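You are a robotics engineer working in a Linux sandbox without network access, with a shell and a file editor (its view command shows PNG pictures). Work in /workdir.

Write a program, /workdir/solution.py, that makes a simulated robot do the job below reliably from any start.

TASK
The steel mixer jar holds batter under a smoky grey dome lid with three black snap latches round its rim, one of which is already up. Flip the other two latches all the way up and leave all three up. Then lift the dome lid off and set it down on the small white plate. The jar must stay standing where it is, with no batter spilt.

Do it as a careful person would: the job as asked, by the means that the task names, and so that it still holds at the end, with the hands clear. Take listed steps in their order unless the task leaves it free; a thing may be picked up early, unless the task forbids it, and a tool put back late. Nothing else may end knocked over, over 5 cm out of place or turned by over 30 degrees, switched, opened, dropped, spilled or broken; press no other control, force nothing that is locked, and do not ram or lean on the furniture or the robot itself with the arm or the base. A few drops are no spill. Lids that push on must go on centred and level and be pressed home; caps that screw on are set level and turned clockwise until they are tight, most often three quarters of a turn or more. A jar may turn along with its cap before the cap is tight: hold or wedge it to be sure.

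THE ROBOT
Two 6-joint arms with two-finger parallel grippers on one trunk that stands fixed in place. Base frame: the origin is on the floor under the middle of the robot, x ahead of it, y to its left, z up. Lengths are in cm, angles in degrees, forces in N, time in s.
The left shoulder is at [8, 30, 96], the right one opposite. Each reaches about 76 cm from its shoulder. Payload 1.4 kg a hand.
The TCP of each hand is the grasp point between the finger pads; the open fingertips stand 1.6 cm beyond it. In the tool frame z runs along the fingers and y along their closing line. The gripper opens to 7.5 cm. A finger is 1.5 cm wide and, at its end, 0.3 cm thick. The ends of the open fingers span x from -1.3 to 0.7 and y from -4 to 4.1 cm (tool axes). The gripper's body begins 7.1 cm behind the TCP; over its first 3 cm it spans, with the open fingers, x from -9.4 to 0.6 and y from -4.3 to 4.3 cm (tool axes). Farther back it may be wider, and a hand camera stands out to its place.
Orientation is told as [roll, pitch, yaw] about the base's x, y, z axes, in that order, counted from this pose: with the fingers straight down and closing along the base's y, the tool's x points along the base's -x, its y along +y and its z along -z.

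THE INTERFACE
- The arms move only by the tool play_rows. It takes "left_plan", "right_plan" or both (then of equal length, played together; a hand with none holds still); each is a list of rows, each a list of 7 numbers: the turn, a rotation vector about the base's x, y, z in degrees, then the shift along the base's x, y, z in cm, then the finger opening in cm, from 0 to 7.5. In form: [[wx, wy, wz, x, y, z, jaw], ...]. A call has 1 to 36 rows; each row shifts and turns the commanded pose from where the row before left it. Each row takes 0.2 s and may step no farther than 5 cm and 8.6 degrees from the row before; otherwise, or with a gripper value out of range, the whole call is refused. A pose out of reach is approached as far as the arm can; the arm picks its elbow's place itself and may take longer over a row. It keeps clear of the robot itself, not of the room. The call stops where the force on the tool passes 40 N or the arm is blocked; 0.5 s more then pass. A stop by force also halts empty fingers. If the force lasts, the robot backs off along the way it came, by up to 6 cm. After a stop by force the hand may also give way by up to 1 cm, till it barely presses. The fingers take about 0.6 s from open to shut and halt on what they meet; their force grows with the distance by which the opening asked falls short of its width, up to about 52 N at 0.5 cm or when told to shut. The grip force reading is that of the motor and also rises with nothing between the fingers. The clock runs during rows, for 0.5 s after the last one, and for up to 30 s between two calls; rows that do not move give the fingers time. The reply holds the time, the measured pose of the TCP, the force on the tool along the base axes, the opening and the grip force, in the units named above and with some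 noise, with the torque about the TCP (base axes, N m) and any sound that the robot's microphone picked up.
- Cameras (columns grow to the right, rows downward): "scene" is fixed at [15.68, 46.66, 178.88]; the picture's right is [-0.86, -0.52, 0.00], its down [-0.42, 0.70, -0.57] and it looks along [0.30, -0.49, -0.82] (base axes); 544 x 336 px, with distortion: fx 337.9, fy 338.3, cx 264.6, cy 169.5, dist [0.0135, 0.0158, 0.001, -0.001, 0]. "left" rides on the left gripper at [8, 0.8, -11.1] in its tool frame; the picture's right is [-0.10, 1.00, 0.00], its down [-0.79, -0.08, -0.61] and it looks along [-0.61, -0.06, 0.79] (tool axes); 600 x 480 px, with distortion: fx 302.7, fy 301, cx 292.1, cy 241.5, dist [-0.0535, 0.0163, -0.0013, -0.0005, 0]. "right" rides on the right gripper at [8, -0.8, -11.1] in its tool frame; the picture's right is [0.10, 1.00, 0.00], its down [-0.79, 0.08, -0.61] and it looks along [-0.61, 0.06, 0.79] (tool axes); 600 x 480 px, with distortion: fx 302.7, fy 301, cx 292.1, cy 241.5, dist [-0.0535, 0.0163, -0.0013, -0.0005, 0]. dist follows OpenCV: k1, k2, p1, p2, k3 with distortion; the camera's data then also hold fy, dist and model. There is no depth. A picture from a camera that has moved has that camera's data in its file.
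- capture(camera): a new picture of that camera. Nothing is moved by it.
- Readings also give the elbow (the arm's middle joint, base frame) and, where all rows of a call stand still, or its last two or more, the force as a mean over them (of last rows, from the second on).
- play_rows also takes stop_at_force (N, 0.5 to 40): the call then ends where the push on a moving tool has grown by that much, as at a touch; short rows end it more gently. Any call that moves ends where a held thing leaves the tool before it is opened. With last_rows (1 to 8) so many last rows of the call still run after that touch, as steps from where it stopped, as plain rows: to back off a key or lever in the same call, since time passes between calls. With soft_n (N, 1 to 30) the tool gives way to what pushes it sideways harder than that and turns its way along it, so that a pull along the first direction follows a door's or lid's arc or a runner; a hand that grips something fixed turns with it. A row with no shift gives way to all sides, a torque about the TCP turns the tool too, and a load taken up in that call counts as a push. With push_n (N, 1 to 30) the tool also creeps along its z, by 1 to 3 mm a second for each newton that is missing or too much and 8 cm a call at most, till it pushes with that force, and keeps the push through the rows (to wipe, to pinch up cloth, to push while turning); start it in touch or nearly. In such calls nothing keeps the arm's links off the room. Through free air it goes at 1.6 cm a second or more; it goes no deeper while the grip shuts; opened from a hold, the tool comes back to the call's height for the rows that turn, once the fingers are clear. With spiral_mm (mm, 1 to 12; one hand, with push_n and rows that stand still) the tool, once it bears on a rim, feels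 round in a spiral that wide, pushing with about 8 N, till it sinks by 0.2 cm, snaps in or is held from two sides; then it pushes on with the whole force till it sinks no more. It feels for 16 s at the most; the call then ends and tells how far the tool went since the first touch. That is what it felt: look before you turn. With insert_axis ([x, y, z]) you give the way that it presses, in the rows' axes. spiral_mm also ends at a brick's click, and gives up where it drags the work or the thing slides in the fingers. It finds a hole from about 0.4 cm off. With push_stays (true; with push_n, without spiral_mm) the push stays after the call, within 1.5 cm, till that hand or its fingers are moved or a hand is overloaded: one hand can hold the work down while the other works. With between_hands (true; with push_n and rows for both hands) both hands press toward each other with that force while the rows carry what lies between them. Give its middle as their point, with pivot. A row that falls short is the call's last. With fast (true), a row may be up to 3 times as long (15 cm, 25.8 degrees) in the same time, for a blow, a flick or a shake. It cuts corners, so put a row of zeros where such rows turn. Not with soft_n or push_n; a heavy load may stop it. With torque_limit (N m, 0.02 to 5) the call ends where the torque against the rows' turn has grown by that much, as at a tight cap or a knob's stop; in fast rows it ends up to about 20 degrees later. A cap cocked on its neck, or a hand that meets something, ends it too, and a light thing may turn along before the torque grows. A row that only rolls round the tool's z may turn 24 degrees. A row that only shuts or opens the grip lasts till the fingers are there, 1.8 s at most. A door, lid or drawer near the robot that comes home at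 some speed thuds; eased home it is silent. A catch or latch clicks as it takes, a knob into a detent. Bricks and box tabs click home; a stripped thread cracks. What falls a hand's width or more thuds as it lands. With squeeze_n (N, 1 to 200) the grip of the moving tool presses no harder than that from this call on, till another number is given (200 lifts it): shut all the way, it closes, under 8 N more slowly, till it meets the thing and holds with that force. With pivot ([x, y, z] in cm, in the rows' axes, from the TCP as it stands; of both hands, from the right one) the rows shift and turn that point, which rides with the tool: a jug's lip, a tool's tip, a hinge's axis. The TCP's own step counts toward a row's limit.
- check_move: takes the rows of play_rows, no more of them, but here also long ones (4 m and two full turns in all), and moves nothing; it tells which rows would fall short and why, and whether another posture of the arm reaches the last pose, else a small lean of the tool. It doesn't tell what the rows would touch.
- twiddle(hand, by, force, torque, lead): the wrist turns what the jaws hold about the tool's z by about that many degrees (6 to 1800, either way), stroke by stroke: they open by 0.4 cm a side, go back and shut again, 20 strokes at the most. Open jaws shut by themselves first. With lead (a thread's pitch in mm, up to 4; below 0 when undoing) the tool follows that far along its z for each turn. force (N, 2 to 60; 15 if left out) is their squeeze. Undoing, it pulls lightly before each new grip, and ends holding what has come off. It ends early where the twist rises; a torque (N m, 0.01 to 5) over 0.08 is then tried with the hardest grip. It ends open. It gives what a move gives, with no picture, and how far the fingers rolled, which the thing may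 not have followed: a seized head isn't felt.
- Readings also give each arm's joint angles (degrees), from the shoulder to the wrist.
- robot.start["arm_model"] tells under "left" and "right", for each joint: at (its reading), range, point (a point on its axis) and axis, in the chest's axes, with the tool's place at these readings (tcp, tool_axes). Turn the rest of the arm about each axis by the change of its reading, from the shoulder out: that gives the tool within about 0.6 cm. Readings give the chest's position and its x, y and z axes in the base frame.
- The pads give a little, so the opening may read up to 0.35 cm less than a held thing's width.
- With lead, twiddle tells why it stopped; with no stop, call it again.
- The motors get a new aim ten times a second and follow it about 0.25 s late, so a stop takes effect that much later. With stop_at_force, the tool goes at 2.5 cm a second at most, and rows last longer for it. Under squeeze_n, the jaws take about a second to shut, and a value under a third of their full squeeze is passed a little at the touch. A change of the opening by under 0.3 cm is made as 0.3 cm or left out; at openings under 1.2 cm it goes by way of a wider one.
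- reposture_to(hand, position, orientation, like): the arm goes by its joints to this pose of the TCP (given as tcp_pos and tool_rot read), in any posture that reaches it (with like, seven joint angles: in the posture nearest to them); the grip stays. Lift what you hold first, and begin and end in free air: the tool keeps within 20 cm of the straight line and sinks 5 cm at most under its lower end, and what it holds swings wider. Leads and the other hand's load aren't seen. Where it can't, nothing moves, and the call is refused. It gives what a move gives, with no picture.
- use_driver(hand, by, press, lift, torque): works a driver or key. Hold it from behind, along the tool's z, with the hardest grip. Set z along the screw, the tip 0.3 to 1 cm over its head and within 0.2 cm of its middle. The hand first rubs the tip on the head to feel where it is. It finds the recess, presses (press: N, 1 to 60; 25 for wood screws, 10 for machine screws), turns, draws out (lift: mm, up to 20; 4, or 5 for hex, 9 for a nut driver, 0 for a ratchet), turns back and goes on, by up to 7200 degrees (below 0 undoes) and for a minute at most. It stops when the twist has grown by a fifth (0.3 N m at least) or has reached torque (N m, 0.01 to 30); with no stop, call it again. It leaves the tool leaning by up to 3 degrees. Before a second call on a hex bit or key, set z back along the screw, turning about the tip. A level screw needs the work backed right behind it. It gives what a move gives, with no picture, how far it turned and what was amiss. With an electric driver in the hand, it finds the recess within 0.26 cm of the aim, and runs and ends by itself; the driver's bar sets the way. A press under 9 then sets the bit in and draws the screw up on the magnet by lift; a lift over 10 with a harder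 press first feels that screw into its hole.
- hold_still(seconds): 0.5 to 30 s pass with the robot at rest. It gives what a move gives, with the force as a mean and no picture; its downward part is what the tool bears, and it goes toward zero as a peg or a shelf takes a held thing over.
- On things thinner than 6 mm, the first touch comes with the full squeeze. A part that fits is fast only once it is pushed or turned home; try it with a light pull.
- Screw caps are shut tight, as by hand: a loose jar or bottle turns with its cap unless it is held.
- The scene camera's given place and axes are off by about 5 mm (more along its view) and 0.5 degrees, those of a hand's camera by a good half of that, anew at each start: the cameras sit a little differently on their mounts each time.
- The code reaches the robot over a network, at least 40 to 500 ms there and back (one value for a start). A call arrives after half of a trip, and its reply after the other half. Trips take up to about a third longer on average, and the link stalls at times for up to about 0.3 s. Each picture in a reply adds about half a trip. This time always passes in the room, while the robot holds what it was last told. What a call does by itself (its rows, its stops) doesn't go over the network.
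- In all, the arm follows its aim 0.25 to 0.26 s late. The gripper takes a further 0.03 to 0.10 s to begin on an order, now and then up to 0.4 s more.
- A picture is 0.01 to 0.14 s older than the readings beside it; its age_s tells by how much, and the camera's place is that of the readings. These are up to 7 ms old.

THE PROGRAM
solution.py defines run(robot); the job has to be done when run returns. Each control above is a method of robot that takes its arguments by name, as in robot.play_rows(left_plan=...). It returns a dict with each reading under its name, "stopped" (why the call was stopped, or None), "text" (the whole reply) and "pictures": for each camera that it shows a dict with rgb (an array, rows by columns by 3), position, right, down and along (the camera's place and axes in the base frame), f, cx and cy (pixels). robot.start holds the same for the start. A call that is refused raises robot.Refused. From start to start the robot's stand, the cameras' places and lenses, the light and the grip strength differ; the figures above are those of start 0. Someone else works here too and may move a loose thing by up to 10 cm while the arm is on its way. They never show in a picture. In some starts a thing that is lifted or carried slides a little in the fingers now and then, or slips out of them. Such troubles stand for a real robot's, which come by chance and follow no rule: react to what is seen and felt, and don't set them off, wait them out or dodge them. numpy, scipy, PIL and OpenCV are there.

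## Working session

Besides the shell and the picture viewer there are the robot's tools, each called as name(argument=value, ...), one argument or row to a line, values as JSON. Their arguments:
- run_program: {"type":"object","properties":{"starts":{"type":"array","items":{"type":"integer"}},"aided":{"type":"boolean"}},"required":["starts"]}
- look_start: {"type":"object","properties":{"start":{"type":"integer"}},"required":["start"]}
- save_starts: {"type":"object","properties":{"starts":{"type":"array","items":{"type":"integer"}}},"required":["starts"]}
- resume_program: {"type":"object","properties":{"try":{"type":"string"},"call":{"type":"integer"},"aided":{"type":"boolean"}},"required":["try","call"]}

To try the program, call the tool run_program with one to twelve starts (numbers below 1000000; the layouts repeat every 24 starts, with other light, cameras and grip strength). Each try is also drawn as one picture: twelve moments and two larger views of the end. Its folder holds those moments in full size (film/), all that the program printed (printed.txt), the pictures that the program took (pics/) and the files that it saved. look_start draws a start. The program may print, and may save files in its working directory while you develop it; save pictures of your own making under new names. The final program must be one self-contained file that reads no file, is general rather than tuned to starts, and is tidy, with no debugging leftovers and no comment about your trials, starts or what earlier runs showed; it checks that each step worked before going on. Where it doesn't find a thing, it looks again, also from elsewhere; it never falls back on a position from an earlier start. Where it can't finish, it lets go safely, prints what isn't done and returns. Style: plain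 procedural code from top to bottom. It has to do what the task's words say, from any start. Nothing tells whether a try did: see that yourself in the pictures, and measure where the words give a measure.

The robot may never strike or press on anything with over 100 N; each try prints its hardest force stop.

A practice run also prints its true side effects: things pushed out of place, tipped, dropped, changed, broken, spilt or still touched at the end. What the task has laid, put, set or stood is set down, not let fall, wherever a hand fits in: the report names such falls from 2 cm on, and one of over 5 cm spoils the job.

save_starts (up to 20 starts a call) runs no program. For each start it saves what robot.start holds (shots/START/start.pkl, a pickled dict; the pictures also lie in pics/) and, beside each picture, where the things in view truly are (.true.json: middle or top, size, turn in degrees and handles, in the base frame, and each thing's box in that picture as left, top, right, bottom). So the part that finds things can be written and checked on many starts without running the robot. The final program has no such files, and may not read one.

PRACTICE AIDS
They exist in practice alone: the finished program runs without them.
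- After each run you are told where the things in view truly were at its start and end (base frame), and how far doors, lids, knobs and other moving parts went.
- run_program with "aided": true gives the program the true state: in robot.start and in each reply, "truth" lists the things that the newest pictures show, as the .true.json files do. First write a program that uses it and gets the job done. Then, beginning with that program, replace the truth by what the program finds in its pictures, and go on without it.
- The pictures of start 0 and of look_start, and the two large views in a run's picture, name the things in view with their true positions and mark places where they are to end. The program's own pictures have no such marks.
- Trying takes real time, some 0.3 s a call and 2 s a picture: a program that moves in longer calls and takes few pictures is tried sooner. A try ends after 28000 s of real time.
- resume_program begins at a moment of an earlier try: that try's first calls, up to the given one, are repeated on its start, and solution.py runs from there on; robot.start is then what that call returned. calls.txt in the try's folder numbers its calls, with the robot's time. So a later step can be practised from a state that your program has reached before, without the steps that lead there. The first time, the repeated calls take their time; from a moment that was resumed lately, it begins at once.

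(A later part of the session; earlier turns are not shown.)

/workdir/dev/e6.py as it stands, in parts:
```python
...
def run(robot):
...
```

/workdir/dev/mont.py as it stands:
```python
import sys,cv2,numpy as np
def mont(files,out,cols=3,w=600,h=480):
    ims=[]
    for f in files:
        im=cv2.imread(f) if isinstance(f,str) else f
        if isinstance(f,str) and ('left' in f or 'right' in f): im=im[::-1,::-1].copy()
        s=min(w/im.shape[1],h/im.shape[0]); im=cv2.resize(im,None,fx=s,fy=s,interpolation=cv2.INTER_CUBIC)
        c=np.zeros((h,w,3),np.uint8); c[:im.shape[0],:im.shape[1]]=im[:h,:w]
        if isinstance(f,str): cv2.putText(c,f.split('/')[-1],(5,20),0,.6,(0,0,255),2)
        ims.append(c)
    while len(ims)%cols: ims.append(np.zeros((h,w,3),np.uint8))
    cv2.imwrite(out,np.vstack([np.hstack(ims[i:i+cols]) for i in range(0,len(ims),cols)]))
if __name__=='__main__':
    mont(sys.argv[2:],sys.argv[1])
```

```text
 r 36.8 cmd [ 49.56  -9.71 106.  ] err [-0.29 -0.24 -0.33] [0.4 0.1 0. ] F [-3.2, -1.4, -0.9] w 4.5 0.1  
 r 39.2 cmd [ 48.27 -11.86 110.  ] err [-0.22 -0.17 -0.32] [ 0.7 -0.5 -0.4] F [-3.3, -1.3, -2.6] w 7.49 0.0  
 r 41.7 cmd [ 42.76  -6.04 111.  ] err [-0.02 -0.05 -0.69] [-0.4 -0.1 -0.2] F [0.5, 1.4, -0.1] w 7.49 0.1  
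 r 43.8 cmd [ 48.05  -3.23 118.  ] err [-0.51 -0.28 -0.43] [-0.   0.3 -0.3] F [-5.2, -1.4, -2.4] w 7.49 0.1  
 r 45.8 cmd [ 38.34  -8.39 114.  ] err [ 0.2  -0.17  0.02] [-0.  -0.8  0.2] F [3.3, 0.3, 2.4] w 7.49 0.1  
 r 49.1 cmd [ 30. -42. 110.] err [-0.25 -0.03 -0.33] [-0.5 -0.4 -0.1] F [0.7, 1.2, 0.0] w 7.49 0.0

start 7: the program ran to its end; ended at 59 s after 41 calls; force stops 0; side effects: none; picture: runs/008_start7/film.png
truly, at the start (base frame, cm): back lid clamp middle [51.7, -10.9, 107.8], turned to -0.0 degrees (shut 0.0, open 115.0); right lid clamp middle [51.8, 3.0, 107.8], turned to -0.0 degrees (shut 0.0, open 115.0); mixer jar middle [57.4, -4.3, 99.4], turned -13.0 degrees; side plate middle [44.0, 22.0, 91.0], turned -90.0 degrees; dome lid middle [56.0, -4.0, 111.7], turned -13.0 degrees; lid stopper middle [56.3, -4.1, 117.1], turned -13.0 degrees; potato stick middle [64.0, -42.5, 93.3], turned 58.0 degrees; purple spoon middle [69.9, 27.2, 90.7], turned -6.0 degrees; potato stick middle [65.6, -47.3, 92.2], turned -17.0 degrees; potato stick middle [66.1, -45.5, 92.9], turned -2.0 degrees; black board middle [62.0, -3.1, 90.4], turned -50.0 degrees; potato stick middle [66.3, -46.3, 91.9], turned -15.0 degrees; potato stick middle [66.7, -48.5, 92.5], turned -5.0 degrees; potato stick middle [66.9, -43.3, 92.3], turned -23.0 degrees; potato stick middle [66.9, -44.2, 92.1], turned -20.0 degrees; scalloped glass bowl middle [67.0, -44.5, 92.6], turned -90.0 degrees
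truly, at the end (base frame, cm): back lid clamp middle [51.7, -10.9, 107.8], turned to -0.0 degrees (shut 0.0, open 115.0); right lid clamp middle [51.8, 3.0, 107.8], turned to -0.0 degrees (shut 0.0, open 115.0); mixer jar middle [57.4, -4.3, 99.4], turned -13.0 degrees; side plate middle [44.0, 22.0, 91.0], turned -90.0 degrees; potato stick middle [64.0, -42.5, 93.3], turned 58.0 degrees; potato stick middle [66.1, -45.5, 92.9], turned -2.0 degrees; potato stick middle [65.6, -47.3, 92.2], turned -17.0 degrees; potato stick middle [66.9, -43.3, 92.3], turned -23.0 degrees; potato stick middle [66.3, -46.3, 91.9], turned -15.0 degrees; potato stick middle [66.9, -44.2, 92.1], turned -20.0 degrees; potato stick middle [66.7, -48.5, 92.5], turned -5.0 degrees; scalloped glass bowl middle [67.0, -44.5, 92.6], turned -90.0 degrees; potato stick middle [67.5, -45.5, 92.1], turned -19.0 degrees; potato stick middle [67.6, -41.8, 92.0], turned -22.0 degrees; potato stick middle [68.9, -41.1, 92.1], turned -26.0 degrees; potato stick middle [69.1, -43.2, 92.3], turned -21.0 degrees
truly, parts that move: back lid clamp turns from 0 (shut) to 115 (open) degrees: -0 at the start, -0 to -0 on the way, -0 at the end; right lid clamp turns from 0 (shut) to 115 (open) degrees: -0 at the start, -0 to -0 on the way, -0 at the end; kitchen scale tare button slides from 0 (shut) to 2 (open) mm: -0 at the start, -0 to -0 on the way, -0 at the end; front lid clamp turns from 0 (shut) to 115 (open) degrees: 114.8 at the start, 114.8 to 114.8 on the way, 114.8 at the end
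 l 0.9 cmd [ 29.   24.4 104. ] err [ 0.75  0.01 -0.65] [-0.  -0.   0.1] F [3.0, -0.1, 1.9] w 7.49 0.2  
 l 3.5 cmd [ 30.  42. 110.] err [ 0.6   0.06 -0.49] [-0.4 -0.   0.2] F [2.0, 0.7, 2.1] w 7.49 0.1  
 r 5.0 cmd [ 23.77 -46.16 104.  ] err [-0.02  0.02 -0.54] [0.  0.1 0. ] F [-2.0, 0.6, -2.0] w 7.49 0.0  
 r 7.6 cmd [ 30. -42. 110.] err [-0.02  0.01 -0.49] [-0.1  0.4  0. ] F [1.5, -1.4, 2.7] w 7.49 0.0  
 l 12.0 cmd [ 45.18  14.   112.  ] err [ 0.41  0.21 -0.76] [-0.   0.4  0.6] F [-1.3, 0.5, -0.9] w 7.49 0.1  
 l 14.6 cmd [ 48.27   8.86 106.  ] err [0.69 0.17 0.02] [-0.2 -0.8  0.4] F [-0.1, 2.0, 1.9] w 4.51 0.0  
 l 16.9 cmd [ 48.27   8.86 106.  ] err [ 0.62 -0.17 -0.12] [ 0.1 -0.7  0.2] F [0.2, -0.7, 1.2] w 4.51 0.0  
 l 18.9 cmd [ 49.56   6.71 106.  ] err [ 0.31  0.22 -0.75] [-0.1  0.2 -0. ] F [-3.3, 0.8, 0.3] w 4.51 0.1  
 l 21.8 cmd [ 48.27   8.86 110.  ] err [ 0.37  0.09 -0.47] [-0.9  0.1  0. ] F [-4.2, 0.9, -2.8] w 7.49 0.2  
 l 24.8 cmd [ 42.76   3.04 111.  ] err [ 0.74 -0.05 -0.95] [-0.  -0.  -0.1] F [1.5, 0.1, -0.7] w 7.49 0.1  
 l 27.2 cmd [ 48.05   0.23 118.  ] err [ 0.09 -0.12 -0.69] [-0.3  0.5 -0.2] F [-4.0, 2.0, -3.0] w 7.49 0.1  
 l 29.8 cmd [ 38.34   5.39 114.  ] err [ 0.86 -0.23 -0.47] [-0.4 -0.6 -0.2] F [2.5, -1.3, 2.4] w 7.49 0.1  
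 l 33.7 cmd [ 30.  42. 110.] err [ 0.54  0.   -0.72] [ 0.1 -0.1  0. ] F [1.4, -0.5, -1.9] w 7.49 0.1  
 r 37.1 cmd [ 45.18 -22.   112.  ] err [ 0.02 -0.12 -0.44] [-0.4 -0.3 -0.7] F [-1.4, 0.1, -0.3] w 7.49 0.0  
 r 39.7 cmd [ 48.27 -16.86 106.  ] err [ 0.16 -0.14  0.17] [-0.3 -0.8 -0.6] F [1.0, -0.3, 2.0] w 4.51 0.1  
 r 41.9 cmd [ 48.27 -16.86 106.  ] err [ 0.15  0.1  -0.01] [-0.2 -0.6 -0.2] F [-0.3, 1.0, 1.5] w 4.51 0.1  
 r 43.8 cmd [ 49.56 -14.71 106.  ] err [-0.23 -0.01 -0.39] [0.  0.1 0.1] F [-3.6, -0.3, 0.2] w 4.51 0.2  
 r 46.8 cmd [ 48.27 -16.86 110.  ] err [-0.12 -0.05 -0.29] [ 0.3 -0.1 -0.5] F [-4.5, -0.6, -2.8] w 7.49 0.0  
 r 49.8 cmd [ 42.76 -11.04 111.  ] err [ 0.15  0.05 -0.55] [-0.6  0.1  0.3] F [3.1, 0.8, 2.6] w 7.49 0.0  
 r 52.2 cmd [ 48.05  -8.23 118.  ] err [-0.16 -0.2  -0.72] [-0.4  0.4 -0.3] F [-3.8, -2.2, -1.6] w 7.49 0.0  
 r 54.8 cmd [ 38.34 -13.39 114.  ] err [ 0.18  0.14 -0.29] [ 0.3 -0.5 -0.1] F [0.8, 0.2, 0.7] w 7.49 0.0  
 r 58.4 cmd [ 30. -42. 110.] err [ 0.11  0.17 -0.51] [-0.1 -0.2  0.1] F [-2.8, 2.1, -4.6] w 7.49 0.1

start 8: the program ran to its end; ended at 45 s after 41 calls; force stops 0; side effects: none; picture: runs/008_start8/film.png
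truly, at the start (base frame, cm): back lid clamp middle [51.7, -5.9, 107.8], turned to -0.0 degrees (shut 0.0, open 115.0); right lid clamp middle [51.8, 8.0, 107.8], turned to -0.0 degrees (shut 0.0, open 115.0); mixer jar middle [57.4, 0.7, 99.4], turned -13.0 degrees; side plate middle [44.0, 27.0, 91.0], turned -90.0 degrees; dome lid middle [56.0, 1.0, 111.7], turned -13.0 degrees; lid stopper middle [56.3, 0.9, 117.1], turned -13.0 degrees; purple spoon middle [69.9, 32.2, 90.7], turned -6.0 degrees; potato stick middle [64.0, -37.5, 93.3], turned 58.0 degrees; black board middle [62.0, 1.9, 90.4], turned -50.0 degrees; potato stick middle [65.6, -42.3, 92.2], turned -17.0 degrees; potato stick middle [66.1, -40.5, 92.9], turned -2.0 degrees; potato stick middle [66.7, -43.5, 92.5], turned -5.0 degrees
truly, at the end (base frame, cm): back lid clamp middle [51.7, -5.9, 107.8], turned to -0.0 degrees (shut 0.0, open 115.0); right lid clamp middle [51.8, 8.0, 107.8], turned to -0.0 degrees (shut 0.0, open 115.0); mixer jar middle [57.4, 0.7, 99.4], turned -13.0 degrees; side plate middle [44.0, 27.0, 91.0], turned -90.0 degrees; potato stick middle [64.0, -37.5, 93.3], turned 58.0 degrees; potato stick middle [65.6, -42.3, 92.2], turned -17.0 degrees; potato stick middle [66.1, -40.5, 92.9], turned -2.0 degrees; potato stick middle [66.7, -43.5, 92.5], turned -5.0 degrees; potato stick middle [66.9, -38.3, 92.3], turned -23.0 degrees; potato stick middle [66.9, -39.2, 92.1], turned -20.0 degrees; scalloped glass bowl middle [67.0, -39.5, 92.6], turned -90.0 degrees; potato stick middle [67.5, -40.5, 92.1], turned -19.0 degrees; potato stick middle [67.6, -36.8, 92.0], turned -22.0 degrees; potato stick middle [69.1, -38.2, 92.3], turned -21.0 degrees; potato stick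 middle [68.9, -36.1, 92.1], turned -26.0 degrees
truly, parts that move: back lid clamp turns from 0 (shut) to 115 (open) degrees: -0 at the start, -0 to -0 on the way, -0 at the end; right lid clamp turns from 0 (shut) to 115 (open) degrees: -0 at the start, -0 to -0 on the way, -0 at the end; front lid clamp turns from 0 (shut) to 115 (open) degrees: 114.8 at the start, 114.8 to 114.8 on the way, 114.8 at the end
 l 0.8 cmd [ 29.    29.83 104.  ] err [ 1.05 -0.04 -0.68] [-0.  -0.  -0.1] F [2.5, -0.7, 0.1] w 7.5 0.0  
 l 3.1 cmd [ 30.  42. 110.] err [ 0.62  0.11 -0.43] [-0.1  0.1  0.2] F [1.4, 1.0, 3.1] w 7.5 0.0  
 r 4.0 cmd [ 23.39 -46.17 104.  ] err [ 0.    0.   -0.57] [0. 0. 0.] F [0.2, 0.5, -1.0] w 7.5 0.1  
 r 6.4 cmd [ 30. -42. 110.] err [-0.05 -0.22 -0.6 ] [-0.4  0.8 -0.1] F [0.9, 0.1, 2.0] w 7.5 0.0  
 l 9.8 cmd [ 45.18  19.   112.  ] err [ 0.54  0.3  -0.58] [ 0.  -0.2  0.6] F [-4.4, -0.6, -4.0] w 7.5 0.1  
 l 11.6 cmd [ 48.27  13.86 106.  ] err [0.99 0.26 0.1 ] [ 0.1 -1.   0.7] F [-0.6, 1.8, 2.0] w 4.51 0.0  
 l 13.3 cmd [ 48.27  13.86 106.  ] err [ 0.8  -0.06 -0.17] [ 0.1 -0.9  0.1] F [-0.6, -1.3, 1.6] w 4.51 0.1  
 l 14.6 cmd [ 49.56  11.71 106.  ] err [ 0.57  0.09 -0.56] [-0.2 -0.2 -0.2] F [-3.6, 0.7, -1.4] w 4.51 0.0  
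 l 16.9 cmd [ 48.27  13.86 110.  ] err [ 0.69 -0.01 -0.46] [-0.4 -0.3 -0.1] F [-3.6, 0.5, -1.8] w 7.5 0.0  
 l 19.1 cmd [ 42.76   8.04 111.  ] err [ 0.93  0.02 -0.7 ] [ 0.2 -0.  -0.3] F [2.1, 0.0, 0.3] w 7.5 0.1  
 l 21.0 cmd [ 48.05   5.23 118.  ] err [ 0.45  0.19 -0.64] [ 0.   0.3 -0.1] F [-1.4, 0.8, -1.4] w 7.5 0.0  
 l 22.9 cmd [ 38.34  10.39 114.  ] err [ 1.06 -0.09 -0.27] [-0.2 -0.8 -0.1] F [2.9, -0.1, 2.9] w 7.5 0.0  
 l 25.8 cmd [ 30.  42. 110.] err [ 0.9  -0.05 -0.71] [ 0.3 -0.2  0.3] F [1.4, -1.2, -0.4] w 7.5 0.1  
 r 28.9 cmd [ 45.18 -17.   112.  ] err [-0.29 -0.38 -0.64] [-0.4  0.5 -0.8] F [-3.3, -1.7, -1.9] w 7.5 0.1  
 r 30.8 cmd [ 48.27 -11.86 106.  ] err [ 0.08 -0.42  0.01] [-0.3 -0.8 -0.5] F [0.4, -1.7, 2.0] w 4.51 0.0  
 r 32.5 cmd [ 48.27 -11.86 106.  ] err [ 0.1   0.02 -0.1 ] [ 0.1 -0.6 -0. ] F [-0.3, 1.3, 1.7] w 4.51 0.2  
 r 33.8 cmd [ 49.56  -9.71 106.  ] err [-0.39 -0.24 -0.54] [0.2 0.1 0.5] F [-3.8, -0.3, -0.1] w 4.51 0.1  
 r 36.0 cmd [ 48.27 -11.86 110.  ] err [-0.24 -0.11 -0.58] [ 0.2  0.  -0. ] F [-6.3, -2.2, -4.3] w 7.5 0.2  
 r 38.3 cmd [ 42.76  -6.04 111.  ] err [ 0.24 -0.09 -0.72] [-0.  -0.   0.3] F [2.8, 0.1, -0.8] w 7.5 0.1  
 r 40.2 cmd [ 48.05  -3.23 118.  ] err [-0.42 -0.07 -0.98] [-0.2  0.7  0.3] F [-3.2, -2.1, -2.2] w 7.5 0.1  
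 r 42.1 cmd [ 38.34  -8.39 114.  ] err [ 0.09 -0.11 -0.47] [ 0.3 -0.3  0.2] F [1.3, -0.5, 0.3] w 7.5 0.0  
 r 45.1 cmd [ 30. -42. 110.] err [ 0.    0.11 -0.61] [ 0.   0.2 -0.2] F [0.1, 4.1, -3.8] w 7.5 0.1

start 9: the program ran to its end; ended at 51 s after 41 calls; force stops 0; side effects: none; picture: runs/008_start9/film.png
truly, at the start (base frame, cm): back lid clamp middle [56.7, -5.9, 107.8], turned to -0.0 degrees (shut 0.0, open 115.0); right lid clamp middle [56.8, 8.0, 107.8], turned to -0.0 degrees (shut 0.0, open 115.0); mixer jar middle [62.4, 0.7, 99.4], turned -13.0 degrees; side plate middle [49.0, 27.0, 91.0], turned -90.0 degrees; right pot cupboard door middle [38.9, -32.4, 51.0], turned to 0.0 degrees (shut 0.0, open 108.0); potato stick middle [69.0, -37.5, 93.3], turned 58.0 degrees; potato stick middle [71.1, -40.5, 92.9], turned -2.0 degrees; potato stick middle [70.6, -42.3, 92.2], turned -17.0 degrees; left pot cupboard door middle [38.9, 12.4, 51.0], turned to 0.0 degrees (shut 0.0, open 108.0); scalloped glass bowl middle [72.0, -39.5, 92.6], turned -90.0 degrees; potato stick middle [71.7, -43.5, 92.5], turned -5.0 degrees; potato stick middle [73.9, -36.1, 92.1], turned -26.0 degrees; potato stick middle [74.1, -38.2, 92.3], turned -21.0 degrees
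truly, at the end (base frame, cm): back lid clamp middle [56.7, -5.9, 107.8], turned to -0.0 degrees (shut 0.0, open 115.0); right lid clamp middle [56.8, 8.0, 107.8], turned to -0.0 degrees (shut 0.0, open 115.0); mixer jar middle [62.4, 0.7, 99.4], turned -13.0 degrees; side plate middle [49.0, 27.0, 91.0], turned -90.0 degrees; potato stick middle [69.0, -37.5, 93.3], turned 58.0 degrees; potato stick middle [70.6, -42.3, 92.2], turned -17.0 degrees; potato stick middle [71.1, -40.5, 92.9], turned -2.0 degrees; potato stick middle [71.7, -43.5, 92.5], turned -5.0 degrees
truly, parts that move: back lid clamp turns from 0 (shut) to 115 (open) degrees: -0 at the start, -0 to -0 on the way, -0 at the end; right lid clamp turns from 0 (shut) to 115 (open) degrees: -0 at the start, -0 to -0 on the way, -0 at the end; right pot cupboard door turns from 0 (shut) to 108 (open) degrees: 0 at the start, 0 to 0 on the way, 0 at the end; left pot cupboard door turns from 0 (shut) to 108 (open) degrees: 0 at the start, 0 to 0 on the way, 0 at the end; front lid clamp turns from 0 (shut) to 115 (open) degrees: 114.8 at the start, 114.8 to 114.8 on the way, 114.8 at the end
 l 1.8 cmd [ 29.    30.12 104.  ] err [ 0.    0.05 -0.86] [0.  0.5 0. ] F [-0.2, 1.3, -3.0] w 7.5 0.1  
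 l 4.2 cmd [ 30.  42. 110.] err [-0.13 -0.05 -0.68] [-0.1  0.6  0.1] F [0.7, 0.3, 1.0] w 7.5 0.1  
 r 6.3 cmd [ 29.   -30.32 104.  ] err [ 0.17 -0.08 -0.67] [ 0.   0.3 -0.1] F [-1.8, 0.4, -2.9] w 7.5 0.0  
 r 8.7 cmd [ 30. -42. 110.] err [ 0.05 -0.15 -0.67] [ 0.1  0.4 -0.5] F [1.4, -0.4, 1.5] w 7.5 0.1  
 l 12.3 cmd [ 50.18  19.   112.  ] err [ 0.02  0.16 -0.4 ] [ 0.1 -0.4  0.5] F [-4.7, -0.6, -3.4] w 7.5 0.1  
 l 14.3 cmd [ 53.27  13.86 106.  ] err [0.14 0.16 0.22] [ 0.1 -1.1  0.4] F [1.1, 0.9, 0.9] w 4.5 0.0  
 l 16.2 cmd [ 53.27  13.86 106.  ] err [-0.   -0.09 -0.06] [ 0.  -0.7  0.2] F [-1.6, -1.1, 1.9] w 4.5 0.1  
 l 17.6 cmd [ 54.56  11.71 106.  ] err [-0.37  0.23 -0.51] [-0.1 -0.2 -0.1] F [-3.5, 0.2, 0.0] w 4.5 0.1  
 l 20.0 cmd [ 53.27  13.86 110.  ] err [-0.03  0.02 -0.33] [-0.8 -0.5 -0.1] F [-4.6, 0.7, -2.2] w 7.5 0.0  
 l 22.4 cmd [ 47.76   8.04 111.  ] err [ 0.09 -0.15 -0.77] [ 0.2  0.  -0.5] F [3.9, -1.4, 1.4] w 7.5 0.1  
 l 24.5 cmd [ 53.05   5.23 118.  ] err [-0.32  0.29 -0.83] [0.3 0.3 0.1] F [-6.6, 3.4, -4.4] w 7.5 0.1  
 l 26.5 cmd [ 43.34  10.39 114.  ] err [ 0.43 -0.38 -0.55] [-0.2 -0.6 -0. ] F [2.7, -1.7, 1.0] w 7.5 0.1  
 l 29.7 cmd [ 30.  42. 110.] err [-0.27 -0.11 -0.74] [0.1 0.  0.5] F [-0.6, -2.7, -3.7] w 7.5 0.1  
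 r 33.0 cmd [ 50.18 -17.   112.  ] err [-0.11 -0.29 -0.43] [ 0.1 -0.5 -0.7] F [-5.2, 0.3, -3.2] w 7.5 0.0  
 r 35.0 cmd [ 53.27 -11.86 106.  ] err [ 0.1  -0.31  0.23] [ 0.1 -1.3 -0.5] F [0.4, -0.7, 2.5] w 4.5 0.0  
 r 36.8 cmd [ 53.27 -11.86 106.  ] err [ 0.04  0.01 -0.14] [ 0.2 -0.5 -0.1] F [0.0, 0.7, 2.2] w 4.5 0.1  
 r 38.2 cmd [ 54.56  -9.71 106.  ] err [-0.25 -0.07 -0.59] [0.3 0.1 0.2] F [-4.6, -1.4, 0.7] w 4.5 0.1  
 r 40.7 cmd [ 53.27 -11.86 110.  ] err [-0.11 -0.09 -0.51] [ 0.5 -0.1 -0.1] F [-5.1, -1.4, -3.0] w 7.5 0.1  
 r 43.1 cmd [ 47.76  -6.04 111.  ] err [-0.03  0.2  -0.96] [-0.4  0.3  0.1] F [3.5, 1.5, 1.6] w 7.5 0.0  
 r 45.1 cmd [ 53.05  -3.23 118.  ] err [-0.39 -0.19 -0.42] [-0.1 -0.   0.1] F [-4.0, -2.1, -3.9] w 7.5 0.0  
 r 47.1 cmd [ 43.34  -8.39 114.  ] err [ 0.36  0.05 -0.58] [ 0.2 -0.6  0.1] F [2.8, 1.1, 2.2] w 7.5 0.1  
 r 50.6 cmd [ 30. -42. 110.] err [ 0.25 -0.08 -0.68] [-0.3 -0.1  0. ] F [0.4, 2.1, -3.5] w 7.5 0.0

start 11: the program ran to its end; ended at 58 s after 41 calls; force stops 0; side effects: none; picture: runs/008_start11/film.png
truly, at the start (base frame, cm): right lid clamp middle [51.8, 8.0, 107.8], turned to -0.0 degrees (shut 0.0, open 115.0); mixer jar middle [57.4, 0.7, 99.4], turned -13.0 degrees; side plate middle [44.0, 27.0, 91.0], turned -90.0 degrees; potato stick middle [64.0, -37.5, 93.3], turned 58.0 degrees; potato stick middle [66.1, -40.5, 92.9], turned -2.0 degrees; potato stick middle [66.7, -43.5, 92.5], turned -5.0 degrees
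truly, at the end (base frame, cm): back lid clamp middle [51.7, -5.9, 107.8], turned to -0.0 degrees (shut 0.0, open 115.0); right lid clamp middle [51.8, 8.0, 107.8], turned to -0.0 degrees (shut 0.0, open 115.0); mixer jar middle [57.4, 0.7, 99.4], turned -13.0 degrees; side plate middle [44.0, 27.0, 91.0], turned -90.0 degrees; potato stick middle [64.0, -37.5, 93.3], turned 58.0 degrees; potato stick middle [66.1, -40.5, 92.9], turned -2.0 degrees; potato stick middle [66.7, -43.5, 92.5], turned -5.0 degrees; potato stick middle [66.9, -38.3, 92.3], turned -23.0 degrees; scalloped glass bowl middle [67.0, -39.5, 92.6], turned -90.0 degrees; potato stick middle [67.5, -40.5, 92.1], turned -19.0 degrees; potato stick middle [69.1, -38.2, 92.3], turned -21.0 degrees; potato stick middle [68.9, -36.1, 92.1], turned -26.0 degrees
truly, parts that move: right lid clamp turns from 0 (shut) to 115 (open) degrees: -0 at the start, -0 to -0 on the way, -0 at the end; back lid clamp turns from 0 (shut) to 115 (open) degrees: -0 at the start, -0 to -0 on the way, -0 at the end; front lid clamp turns from 0 (shut) to 115 (open) degrees: 114.8 at the start, 114.8 to 114.8 on the way, 114.8 at the end
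 l 0.9 cmd [ 23.65  46.26 104.  ] err [-0.01 -0.01 -0.54] [0. 0. 0.] F [-1.2, -0.1, -1.7] w 7.49 0.1  
 l 3.5 cmd [ 30.  42. 110.] err [-0.13  0.04 -0.52] [0.2 0.5 0.2] F [1.4, 0.7, 2.3] w 7.49 0.1  
 r 5.1 cmd [ 23.89 -46.22 104.  ] err [ 0.02 -0.05 -0.41] [-0.1 -0.1 -0. ] F [-2.5, 1.4, -3.0] w 7.49 0.2  
 r 7.7 cmd [ 30. -42. 110.] err [-0.16 -0.11 -0.02] [-0.1  0.6 -0.1] F [2.2, -0.5, 3.0] w 7.49 0.0  
 l 12.1 cmd [ 45.18  19.   112.  ] err [-0.34  0.31 -0.56] [0.1 0.2 0.7] F [-3.7, 0.4, -3.0] w 7.49 0.1  
 l 14.7 cmd [ 48.27  13.86 106.  ] err [0.07 0.26 0.17] [ 0.2 -1.   0.8] F [-0.3, 0.8, 1.5] w 4.49 0.0  
 l 17.0 cmd [ 48.27  13.86 106.  ] err [-0.02 -0.16 -0.02] [-0.1 -0.7  0.1] F [-0.7, -0.4, 1.9] w 4.49 0.1  
 l 18.9 cmd [ 49.56  11.71 106.  ] err [-0.32  0.22 -0.47] [-0.3 -0.1 -0. ] F [-2.4, 0.5, -0.2] w 4.49 0.0  
 l 21.8 cmd [ 48.27  13.86 110.  ] err [-0.12  0.12 -0.34] [-0.6 -0.5  0.4] F [-2.4, 0.5, -2.8] w 7.49 0.1  
 l 24.8 cmd [ 42.76   8.04 111.  ] err [ 0.24  0.02 -0.69] [ 0.4 -0.2 -0.2] F [3.0, -0.8, 0.5] w 7.49 0.0  
 l 27.3 cmd [ 48.05   5.23 118.  ] err [-0.31  0.16 -0.65] [0.  0.4 0. ] F [-3.4, 2.0, -1.9] w 7.49 0.1  
 l 29.8 cmd [ 38.34  10.39 114.  ] err [ 0.29  0.04 -0.19] [-0.1 -0.9  0. ] F [4.0, -0.7, 2.8] w 7.49 0.0  
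 l 33.4 cmd [ 30.  42. 110.] err [-0.06 -0.04 -0.58] [ 0.3 -0.   0.2] F [0.6, -4.5, -5.6] w 7.49 0.1  
 r 36.8 cmd [ 45.18 -17.   112.  ] err [-0.21 -0.08 -0.12] [-0.2  0.2 -0.6] F [-6.5, 0.8, -5.8] w 7.49 0.0  
 r 39.3 cmd [ 48.27 -11.86 106.  ] err [ 0.14 -0.18  0.61] [-0.3 -0.8 -0.5] F [0.3, -0.1, 2.0] w 4.49 0.1  
 r 41.6 cmd [ 48.27 -11.86 106.  ] err [-0.02  0.13  0.49] [-0.  -0.6  0.1] F [0.7, 1.3, 3.3] w 4.49 0.1  
 r 43.6 cmd [ 49.56  -9.71 106.  ] err [-0.32 -0.11  0.01] [ 0.1 -0.   0.2] F [-3.9, -0.6, -1.0] w 4.49 0.1  
 r 46.5 cmd [ 48.27 -11.86 110.  ] err [-0.2  -0.16  0.11] [ 0.6 -0.2 -0.1] F [-4.5, -1.0, -3.2] w 7.49 0.1  
 r 49.4 cmd [ 42.76  -6.04 111.  ] err [-0.01 -0.08 -0.25] [-0.5  0.2 -0. ] F [-0.1, 0.3, -0.8] w 7.49 0.1  
 r 52.0 cmd [ 48.05  -3.23 118.  ] err [-0.3  -0.04  0.1 ] [-0.   0.1  0.1] F [-1.4, -1.0, -0.2] w 7.49 0.0  
 r 54.5 cmd [ 38.34  -8.39 114.  ] err [0.21 0.11 0.06] [ 0.1 -0.4 -0.1] F [2.9, 1.6, 1.2] w 7.49 0.2  
 r 58.2 cmd [ 30. -42. 110.] err [-0.3   0.04 -0.08] [-0.1 -0.2 -0.3] F [-0.8, 3.7, -6.1] w 7.49 0.1

start 22: the program ran to its end; ended at 54 s after 41 calls; force stops 0; side effects: none; picture: runs/008_start22/film.png
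truly, at the start (base frame, cm): back lid clamp middle [51.7, -5.9, 107.8], turned to -0.0 degrees (shut 0.0, open 115.0); right lid clamp middle [51.8, 8.0, 107.8], turned to -0.0 degrees (shut 0.0, open 115.0); mixer jar middle [57.4, 0.7, 99.4], turned -13.0 degrees; side plate middle [44.0, 27.0, 91.0], turned -90.0 degrees; dome lid middle [56.0, 1.0, 111.7], turned -13.0 degrees; lid stopper middle [56.3, 0.9, 117.1], turned -13.0 degrees; black board middle [62.0, 1.9, 90.4], turned -50.0 degrees; potato stick middle [64.0, -37.5, 93.3], turned 58.0 degrees; front lid clamp middle [64.6, 0.9, 111.3], turned to 114.8 degrees (shut 0.0, open 115.0); potato stick middle [65.6, -42.3, 92.2], turned -17.0 degrees; potato stick middle [66.1, -40.5, 92.9], turned -2.0 degrees; potato stick middle [66.7, -43.5, 92.5], turned -5.0 degrees; potato stick middle [66.9, -39.2, 92.1], turned -20.0 degrees
truly, at the end (base frame, cm): back lid clamp middle [51.7, -5.9, 107.8], turned to -0.0 degrees (shut 0.0, open 115.0); right lid clamp middle [51.8, 8.0, 107.8], turned to -0.0 degrees (shut 0.0, open 115.0); mixer jar middle [57.4, 0.7, 99.4], turned -13.0 degrees; side plate middle [44.0, 27.0, 91.0], turned -90.0 degrees; potato stick middle [64.0, -37.5, 93.3], turned 58.0 degrees; potato stick middle [65.6, -42.3, 92.2], turned -17.0 degrees; potato stick middle [66.1, -40.5, 92.9], turned -2.0 degrees; potato stick middle [66.7, -43.5, 92.5], turned -5.0 degrees; potato stick middle [66.9, -38.3, 92.3], turned -23.0 degrees; potato stick middle [66.9, -39.2, 92.1], turned -20.0 degrees; scalloped glass bowl middle [67.0, -39.5, 92.6], turned -90.0 degrees; potato stick middle [67.5, -40.5, 92.1], turned -19.0 degrees; potato stick middle [67.6, -36.8, 92.0],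 turned -22.0 degrees; potato stick middle [69.1, -38.2, 92.3], turned -21.0 degrees; potato stick middle [68.9, -36.1, 92.1], turned -26.0 degrees
truly, parts that move: back lid clamp turns from 0 (shut) to 115 (open) degrees: -0 at the start, -0 to -0 on the way, -0 at the end; right lid clamp turns from 0 (shut) to 115 (open) degrees: -0 at the start, -0 to -0 on the way, -0 at the end; front lid clamp turns from 0 (shut) to 115 (open) degrees: 114.8 at the start, 114.8 to 114.8 on the way, 114.8 at the end
 l 0.9 cmd [ 29.    24.39 104.  ] err [ 0.79  0.02 -0.61] [0.  0.1 0. ] F [3.2, 0.3, 1.9] w 7.49 0.0  
 l 3.4 cmd [ 30.  42. 110.] err [ 0.62 -0.04 -0.77] [-0.2  0.4  0.4] F [1.0, -2.3, 0.0] w 7.49 0.1  
 r 4.6 cmd [ 23.79 -46.16 104.  ] err [-0.01  0.02 -0.51] [ 0.   0.1 -0. ] F [-1.2, 1.2, -0.2] w 7.49 0.1  
 r 7.2 cmd [ 30. -42. 110.] err [-0.03  0.   -0.34] [-0.2  0.4  0.3] F [2.1, -1.3, 2.4] w 7.49 0.1  
 l 11.2 cmd [ 45.18  19.   112.  ] err [ 0.39  0.14 -0.65] [0.1 0.1 0.7] F [-3.5, -0.3, -2.5] w 7.49 0.1  
 l 13.6 cmd [ 48.27  13.86 106.  ] err [0.64 0.23 0.04] [-0.1 -0.9  0.6] F [-0.7, -0.2, 0.5] w 4.49 0.1  
 l 15.6 cmd [ 48.27  13.86 106.  ] err [ 0.58 -0.13 -0.03] [ 0.1 -0.9  0.3] F [-1.2, -1.0, 1.5] w 4.49 0.0  
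 l 17.3 cmd [ 49.56  11.71 106.  ] err [ 0.22  0.07 -0.61] [-0.2 -0.1  0.1] F [-3.5, 1.7, 0.6] w 4.49 0.1  
 l 20.0 cmd [ 48.27  13.86 110.  ] err [ 0.34  0.12 -0.5 ] [-0.5 -0.4  0.2] F [-3.8, 0.2, -4.0] w 7.49 0.0  
 l 22.7 cmd [ 42.76   8.04 111.  ] err [ 0.6  -0.05 -0.8 ] [ 0.1  0.  -0.1] F [1.8, -0.6, 1.1] w 7.49 0.1  
 l 25.0 cmd [ 48.05   5.23 118.  ] err [ 0.04  0.22 -0.72] [0.  0.3 0.1] F [-2.3, 0.6, -2.4] w 7.49 0.2  
 l 27.3 cmd [ 38.34  10.39 114.  ] err [ 0.79 -0.14 -0.24] [-0.2 -0.9 -0.2] F [3.4, -0.1, 1.9] w 7.49 0.2  
 l 30.6 cmd [ 30.  42. 110.] err [ 0.56 -0.22 -0.59] [-0.1 -0.2  0. ] F [1.0, 0.5, -1.1] w 7.49 0.1  
 r 33.9 cmd [ 45.18 -17.   112.  ] err [-0.02 -0.29 -0.47] [-0.1  0.4 -1. ] F [-1.1, 0.3, -0.5] w 7.49 0.1  
 r 36.3 cmd [ 48.27 -11.86 106.  ] err [ 0.25 -0.15  0.32] [-0.1 -1.1 -0.7] F [0.4, -1.0, 2.9] w 4.49 0.0  
 r 38.4 cmd [ 48.27 -11.86 106.  ] err [0.11 0.12 0.07] [ 0.1 -0.7 -0.3] F [1.6, 0.6, 1.8] w 4.49 0.1  
 r 40.1 cmd [ 49.56  -9.71 106.  ] err [-0.27 -0.16 -0.46] [ 0.3  0.  -0.1] F [-3.6, -1.1, -0.1] w 4.49 0.1  
 r 42.8 cmd [ 48.27 -11.86 110.  ] err [-0.03 -0.15 -0.24] [ 0.6 -0.3 -0.4] F [-4.8, -0.8, -3.1] w 7.49 0.1  
 r 45.5 cmd [ 42.76  -6.04 111.  ] err [ 0.36  0.13 -0.58] [-0.2  0.1  0.1] F [2.9, 2.1, 1.0] w 7.49 0.2  
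 r 47.7 cmd [ 48.05  -3.23 118.  ] err [-0.38 -0.1  -0.54] [-0.1  0.7  0.1] F [-1.9, -0.9, -2.2] w 7.49 0.1  
 r 50.0 cmd [ 38.34  -8.39 114.  ] err [ 0.37  0.01 -0.4 ] [ 0.1 -0.3 -0.1] F [3.2, 1.4, 0.9] w 7.49 0.1  
 r 53.4 cmd [ 30. -42. 110.] err [ 0.04  0.06 -0.53] [-0.1 -0.3 -0.3] F [-1.2, 4.6, -5.2] w 7.49 0.1
```

```bash
cd /workdir/dev
cat > vis0.py <<'E'
import numpy as np, cv2, pickle, glob
from scipy.spatial.transform import Rotation as Rot
np.set_printoptions(precision=2,suppress=True,linewidth=170)
R0=np.diag([-1.,1,-1])
def rpy(r): return Rot.from_euler('xyz',r,degrees=True).as_matrix()@R0
def load(pat='/workdir/runs/008_start*'):
    out=[]
    for d in sorted(glob.glob(pat)):
        for tag,c,r in pickle.load(open(d+'/log.pkl','rb')):
            out.append(dict(run=d.split('/')[-1],tag=tag,c=c,r=r,pic=r['pictures'][c]))
    return out
def axis_of(run):
    s=int(run.split('start')[1])%24
    import json
    j=[x for x in json.load(open(f'/workdir/shots/{s}/pics/000_scene.true.json'))['things'] if x['name']=='mixer jar'][0]['centre']
    return np.array([j[0]-1.4,j[1]+.25,90.8])
def camR(pic): 
    return Rot.from_matrix(np.array([pic['right'],pic['down'],pic['along']])).as_matrix()
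def project(pic,X):
    x,y=X[...,0]/X[...,2],X[...,1]/X[...,2]
    k1,k2,p1,p2,k3=pic['dist']; r2=x*x+y*y; g=1+r2*(k1+r2*(k2+r2*k3))
    return np.stack([pic['cx']+pic['f']*(x*g+2*p1*x*y+p2*(r2+2*x*x)),pic['cy']+pic['fy']*(y*g+p1*(r2+2*y*y)+2*p2*x*y)],-1)
def rays(pic,uv):
    K=np.array([[pic['f'],0,pic['cx']],[0,pic['fy'],pic['cy']],[0,0,1]])
    n=cv2.undistortPoints(np.array(uv,float).reshape(-1,1,2),K,np.array(pic['dist'],float)).reshape(-1,2)
    return np.c_[n,np.ones(len(n))]
E
python3 - <<'E'
from vis0 import *
from mont import mont
V=load()
ims=[]
for v in V:
    if v['c']=='left' and v['tag'] in('far','p80','p95n','p60','knob') and v['run'] in ('008_start0','008_start4','008_start9','008_start22'):
        ims.append(v['pic']['rgb'][::-1,::-1,::-1].copy())
mont(ims,'/workdir/pics/a.png',5,400,320)
E
```

```text
(no output)
```

View /workdir/pics/a.png

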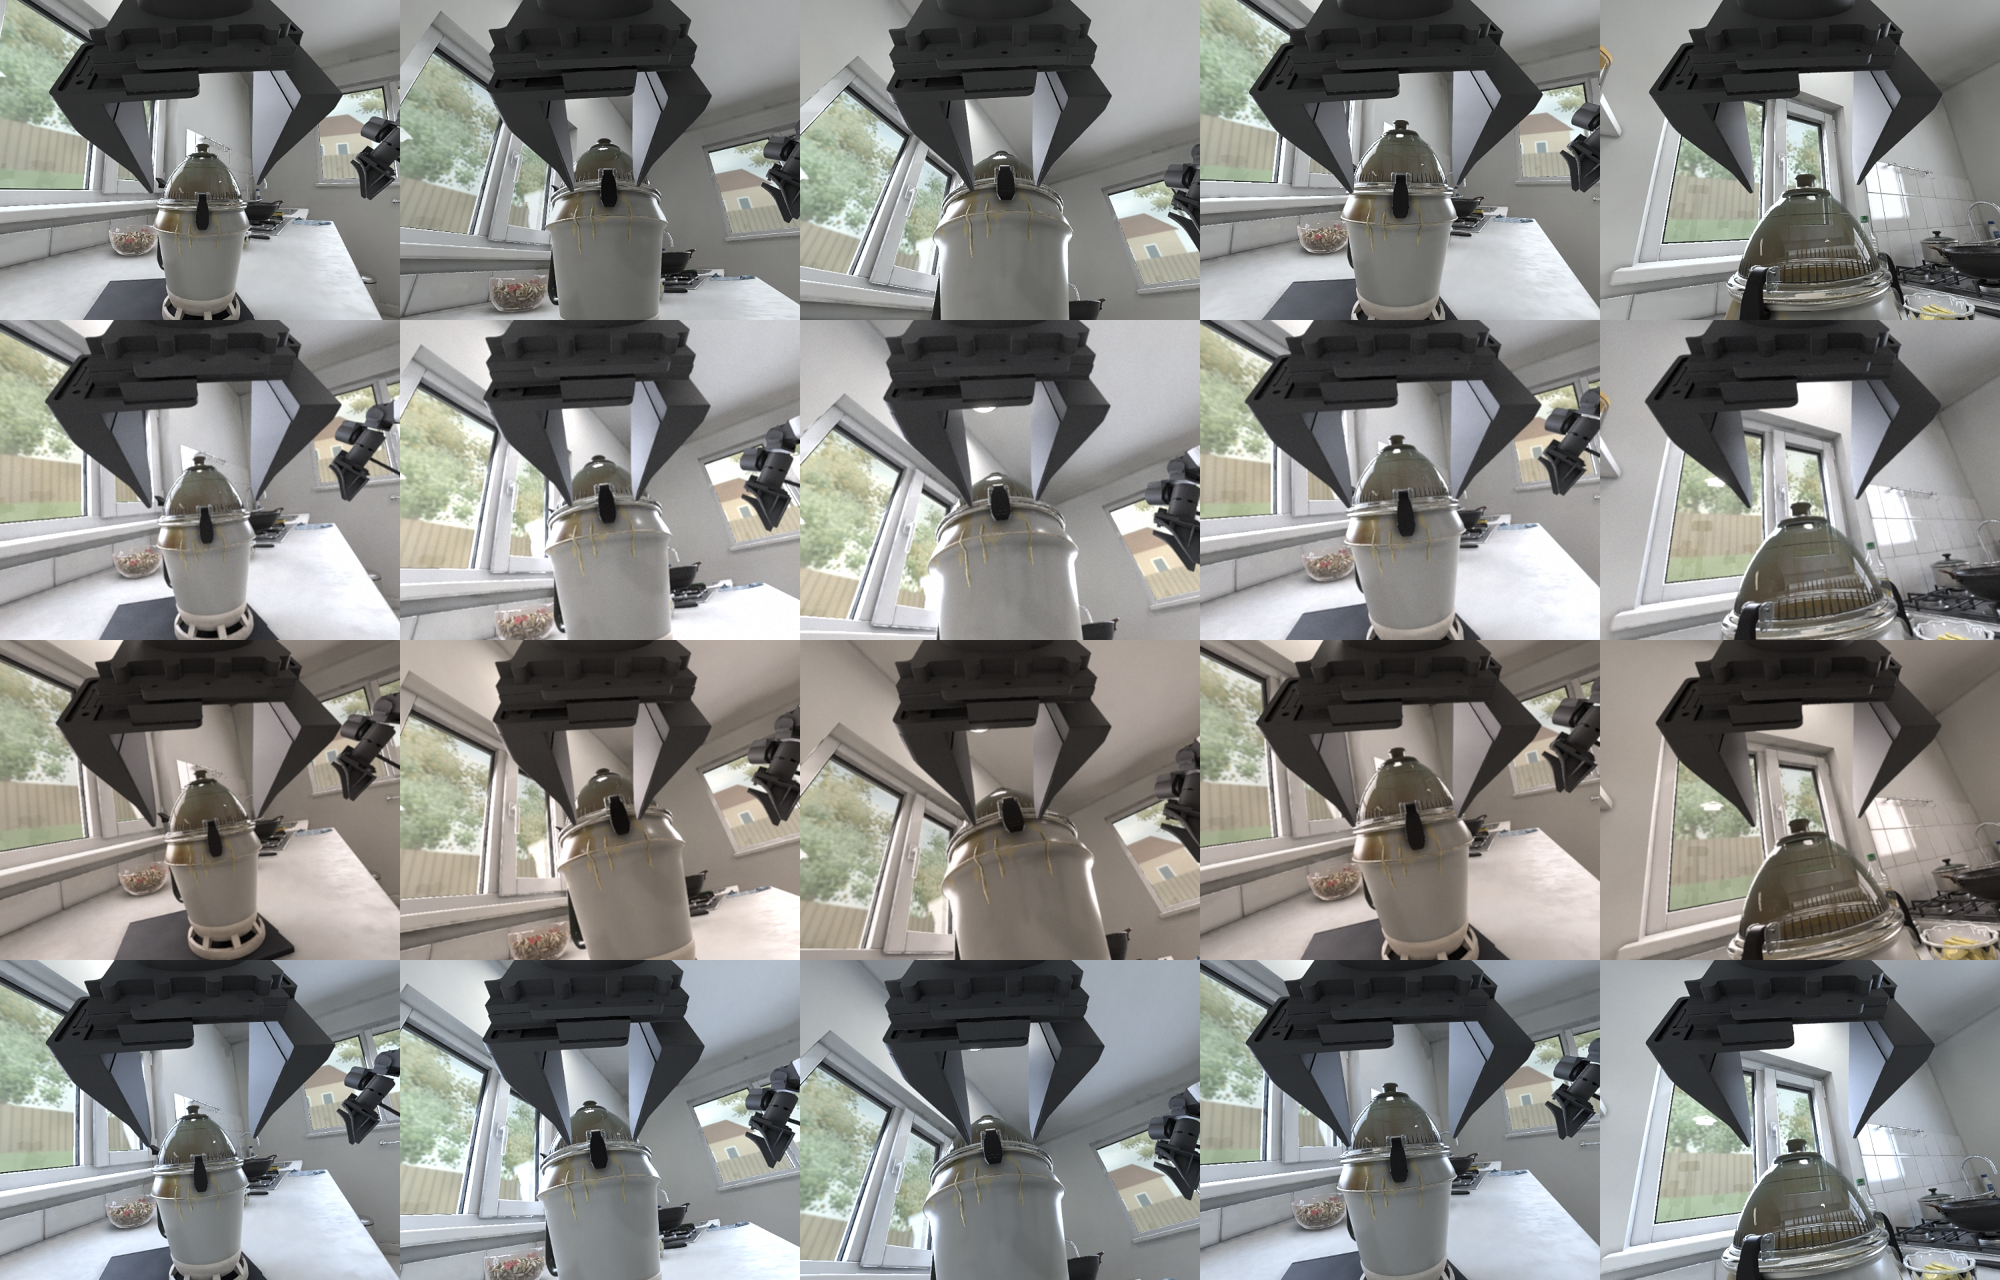

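```bash
cd /workdir/dev; cat >> vis0.py <<'E'
def rectify(pic,R,t,u,r0,r1,z0,z1,s,grid=1,org=np.zeros(3)):
    rr,zz=np.meshgrid(np.arange(r0,r1,1/s),np.arange(z1,z0,-1/s))
    P=org+rr[...,None]*u+zz[...,None]*np.array([0,0,1.])
    uv=project(pic,P@R.T+t).astype(np.float32)
    im=cv2.remap(pic['rgb'][:,:,::-1].copy(),uv[...,0],uv[...,1],cv2.INTER_CUBIC)
    for z in range(int(np.ceil(z0)),int(z1)+1,grid):
        y=int((z1-z)*s); cv2.putText(im,str(z),(0,y+4),0,.45,(0,0,255),1)
        for r in range(int(np.ceil(r0)),int(r1)+1,grid):
            cv2.circle(im,(int((r-r0)*s),y),1,(0,0,255),-1)
    for r in range(int(np.ceil(r0)),int(r1)+1,grid): cv2.putText(im,str(r),(int((r-r0)*s)-5,12),0,.45,(0,0,255),1)
    return im
E
python3 - <<'E'
from vis0 import *
V=load()
ims=[]
for v in V:
    if v['run']=='008_start0' and (v['c'],v['tag']) in (('left','far'),('right','far')):
        p=v['pic'];R=camR(p);A=axis_of(v['run']);t=R@(A-p['position'])
        d=A-p['position'];d[2]=0;d/=np.linalg.norm(d);u=np.array([d[1],-d[0],0])
        ims.append(rectify(p,R,t,u,-10,10,-2,30,32))
cv2.imwrite('/workdir/pics/a.png',np.hstack(ims))
E
```

```text
(no output)
```

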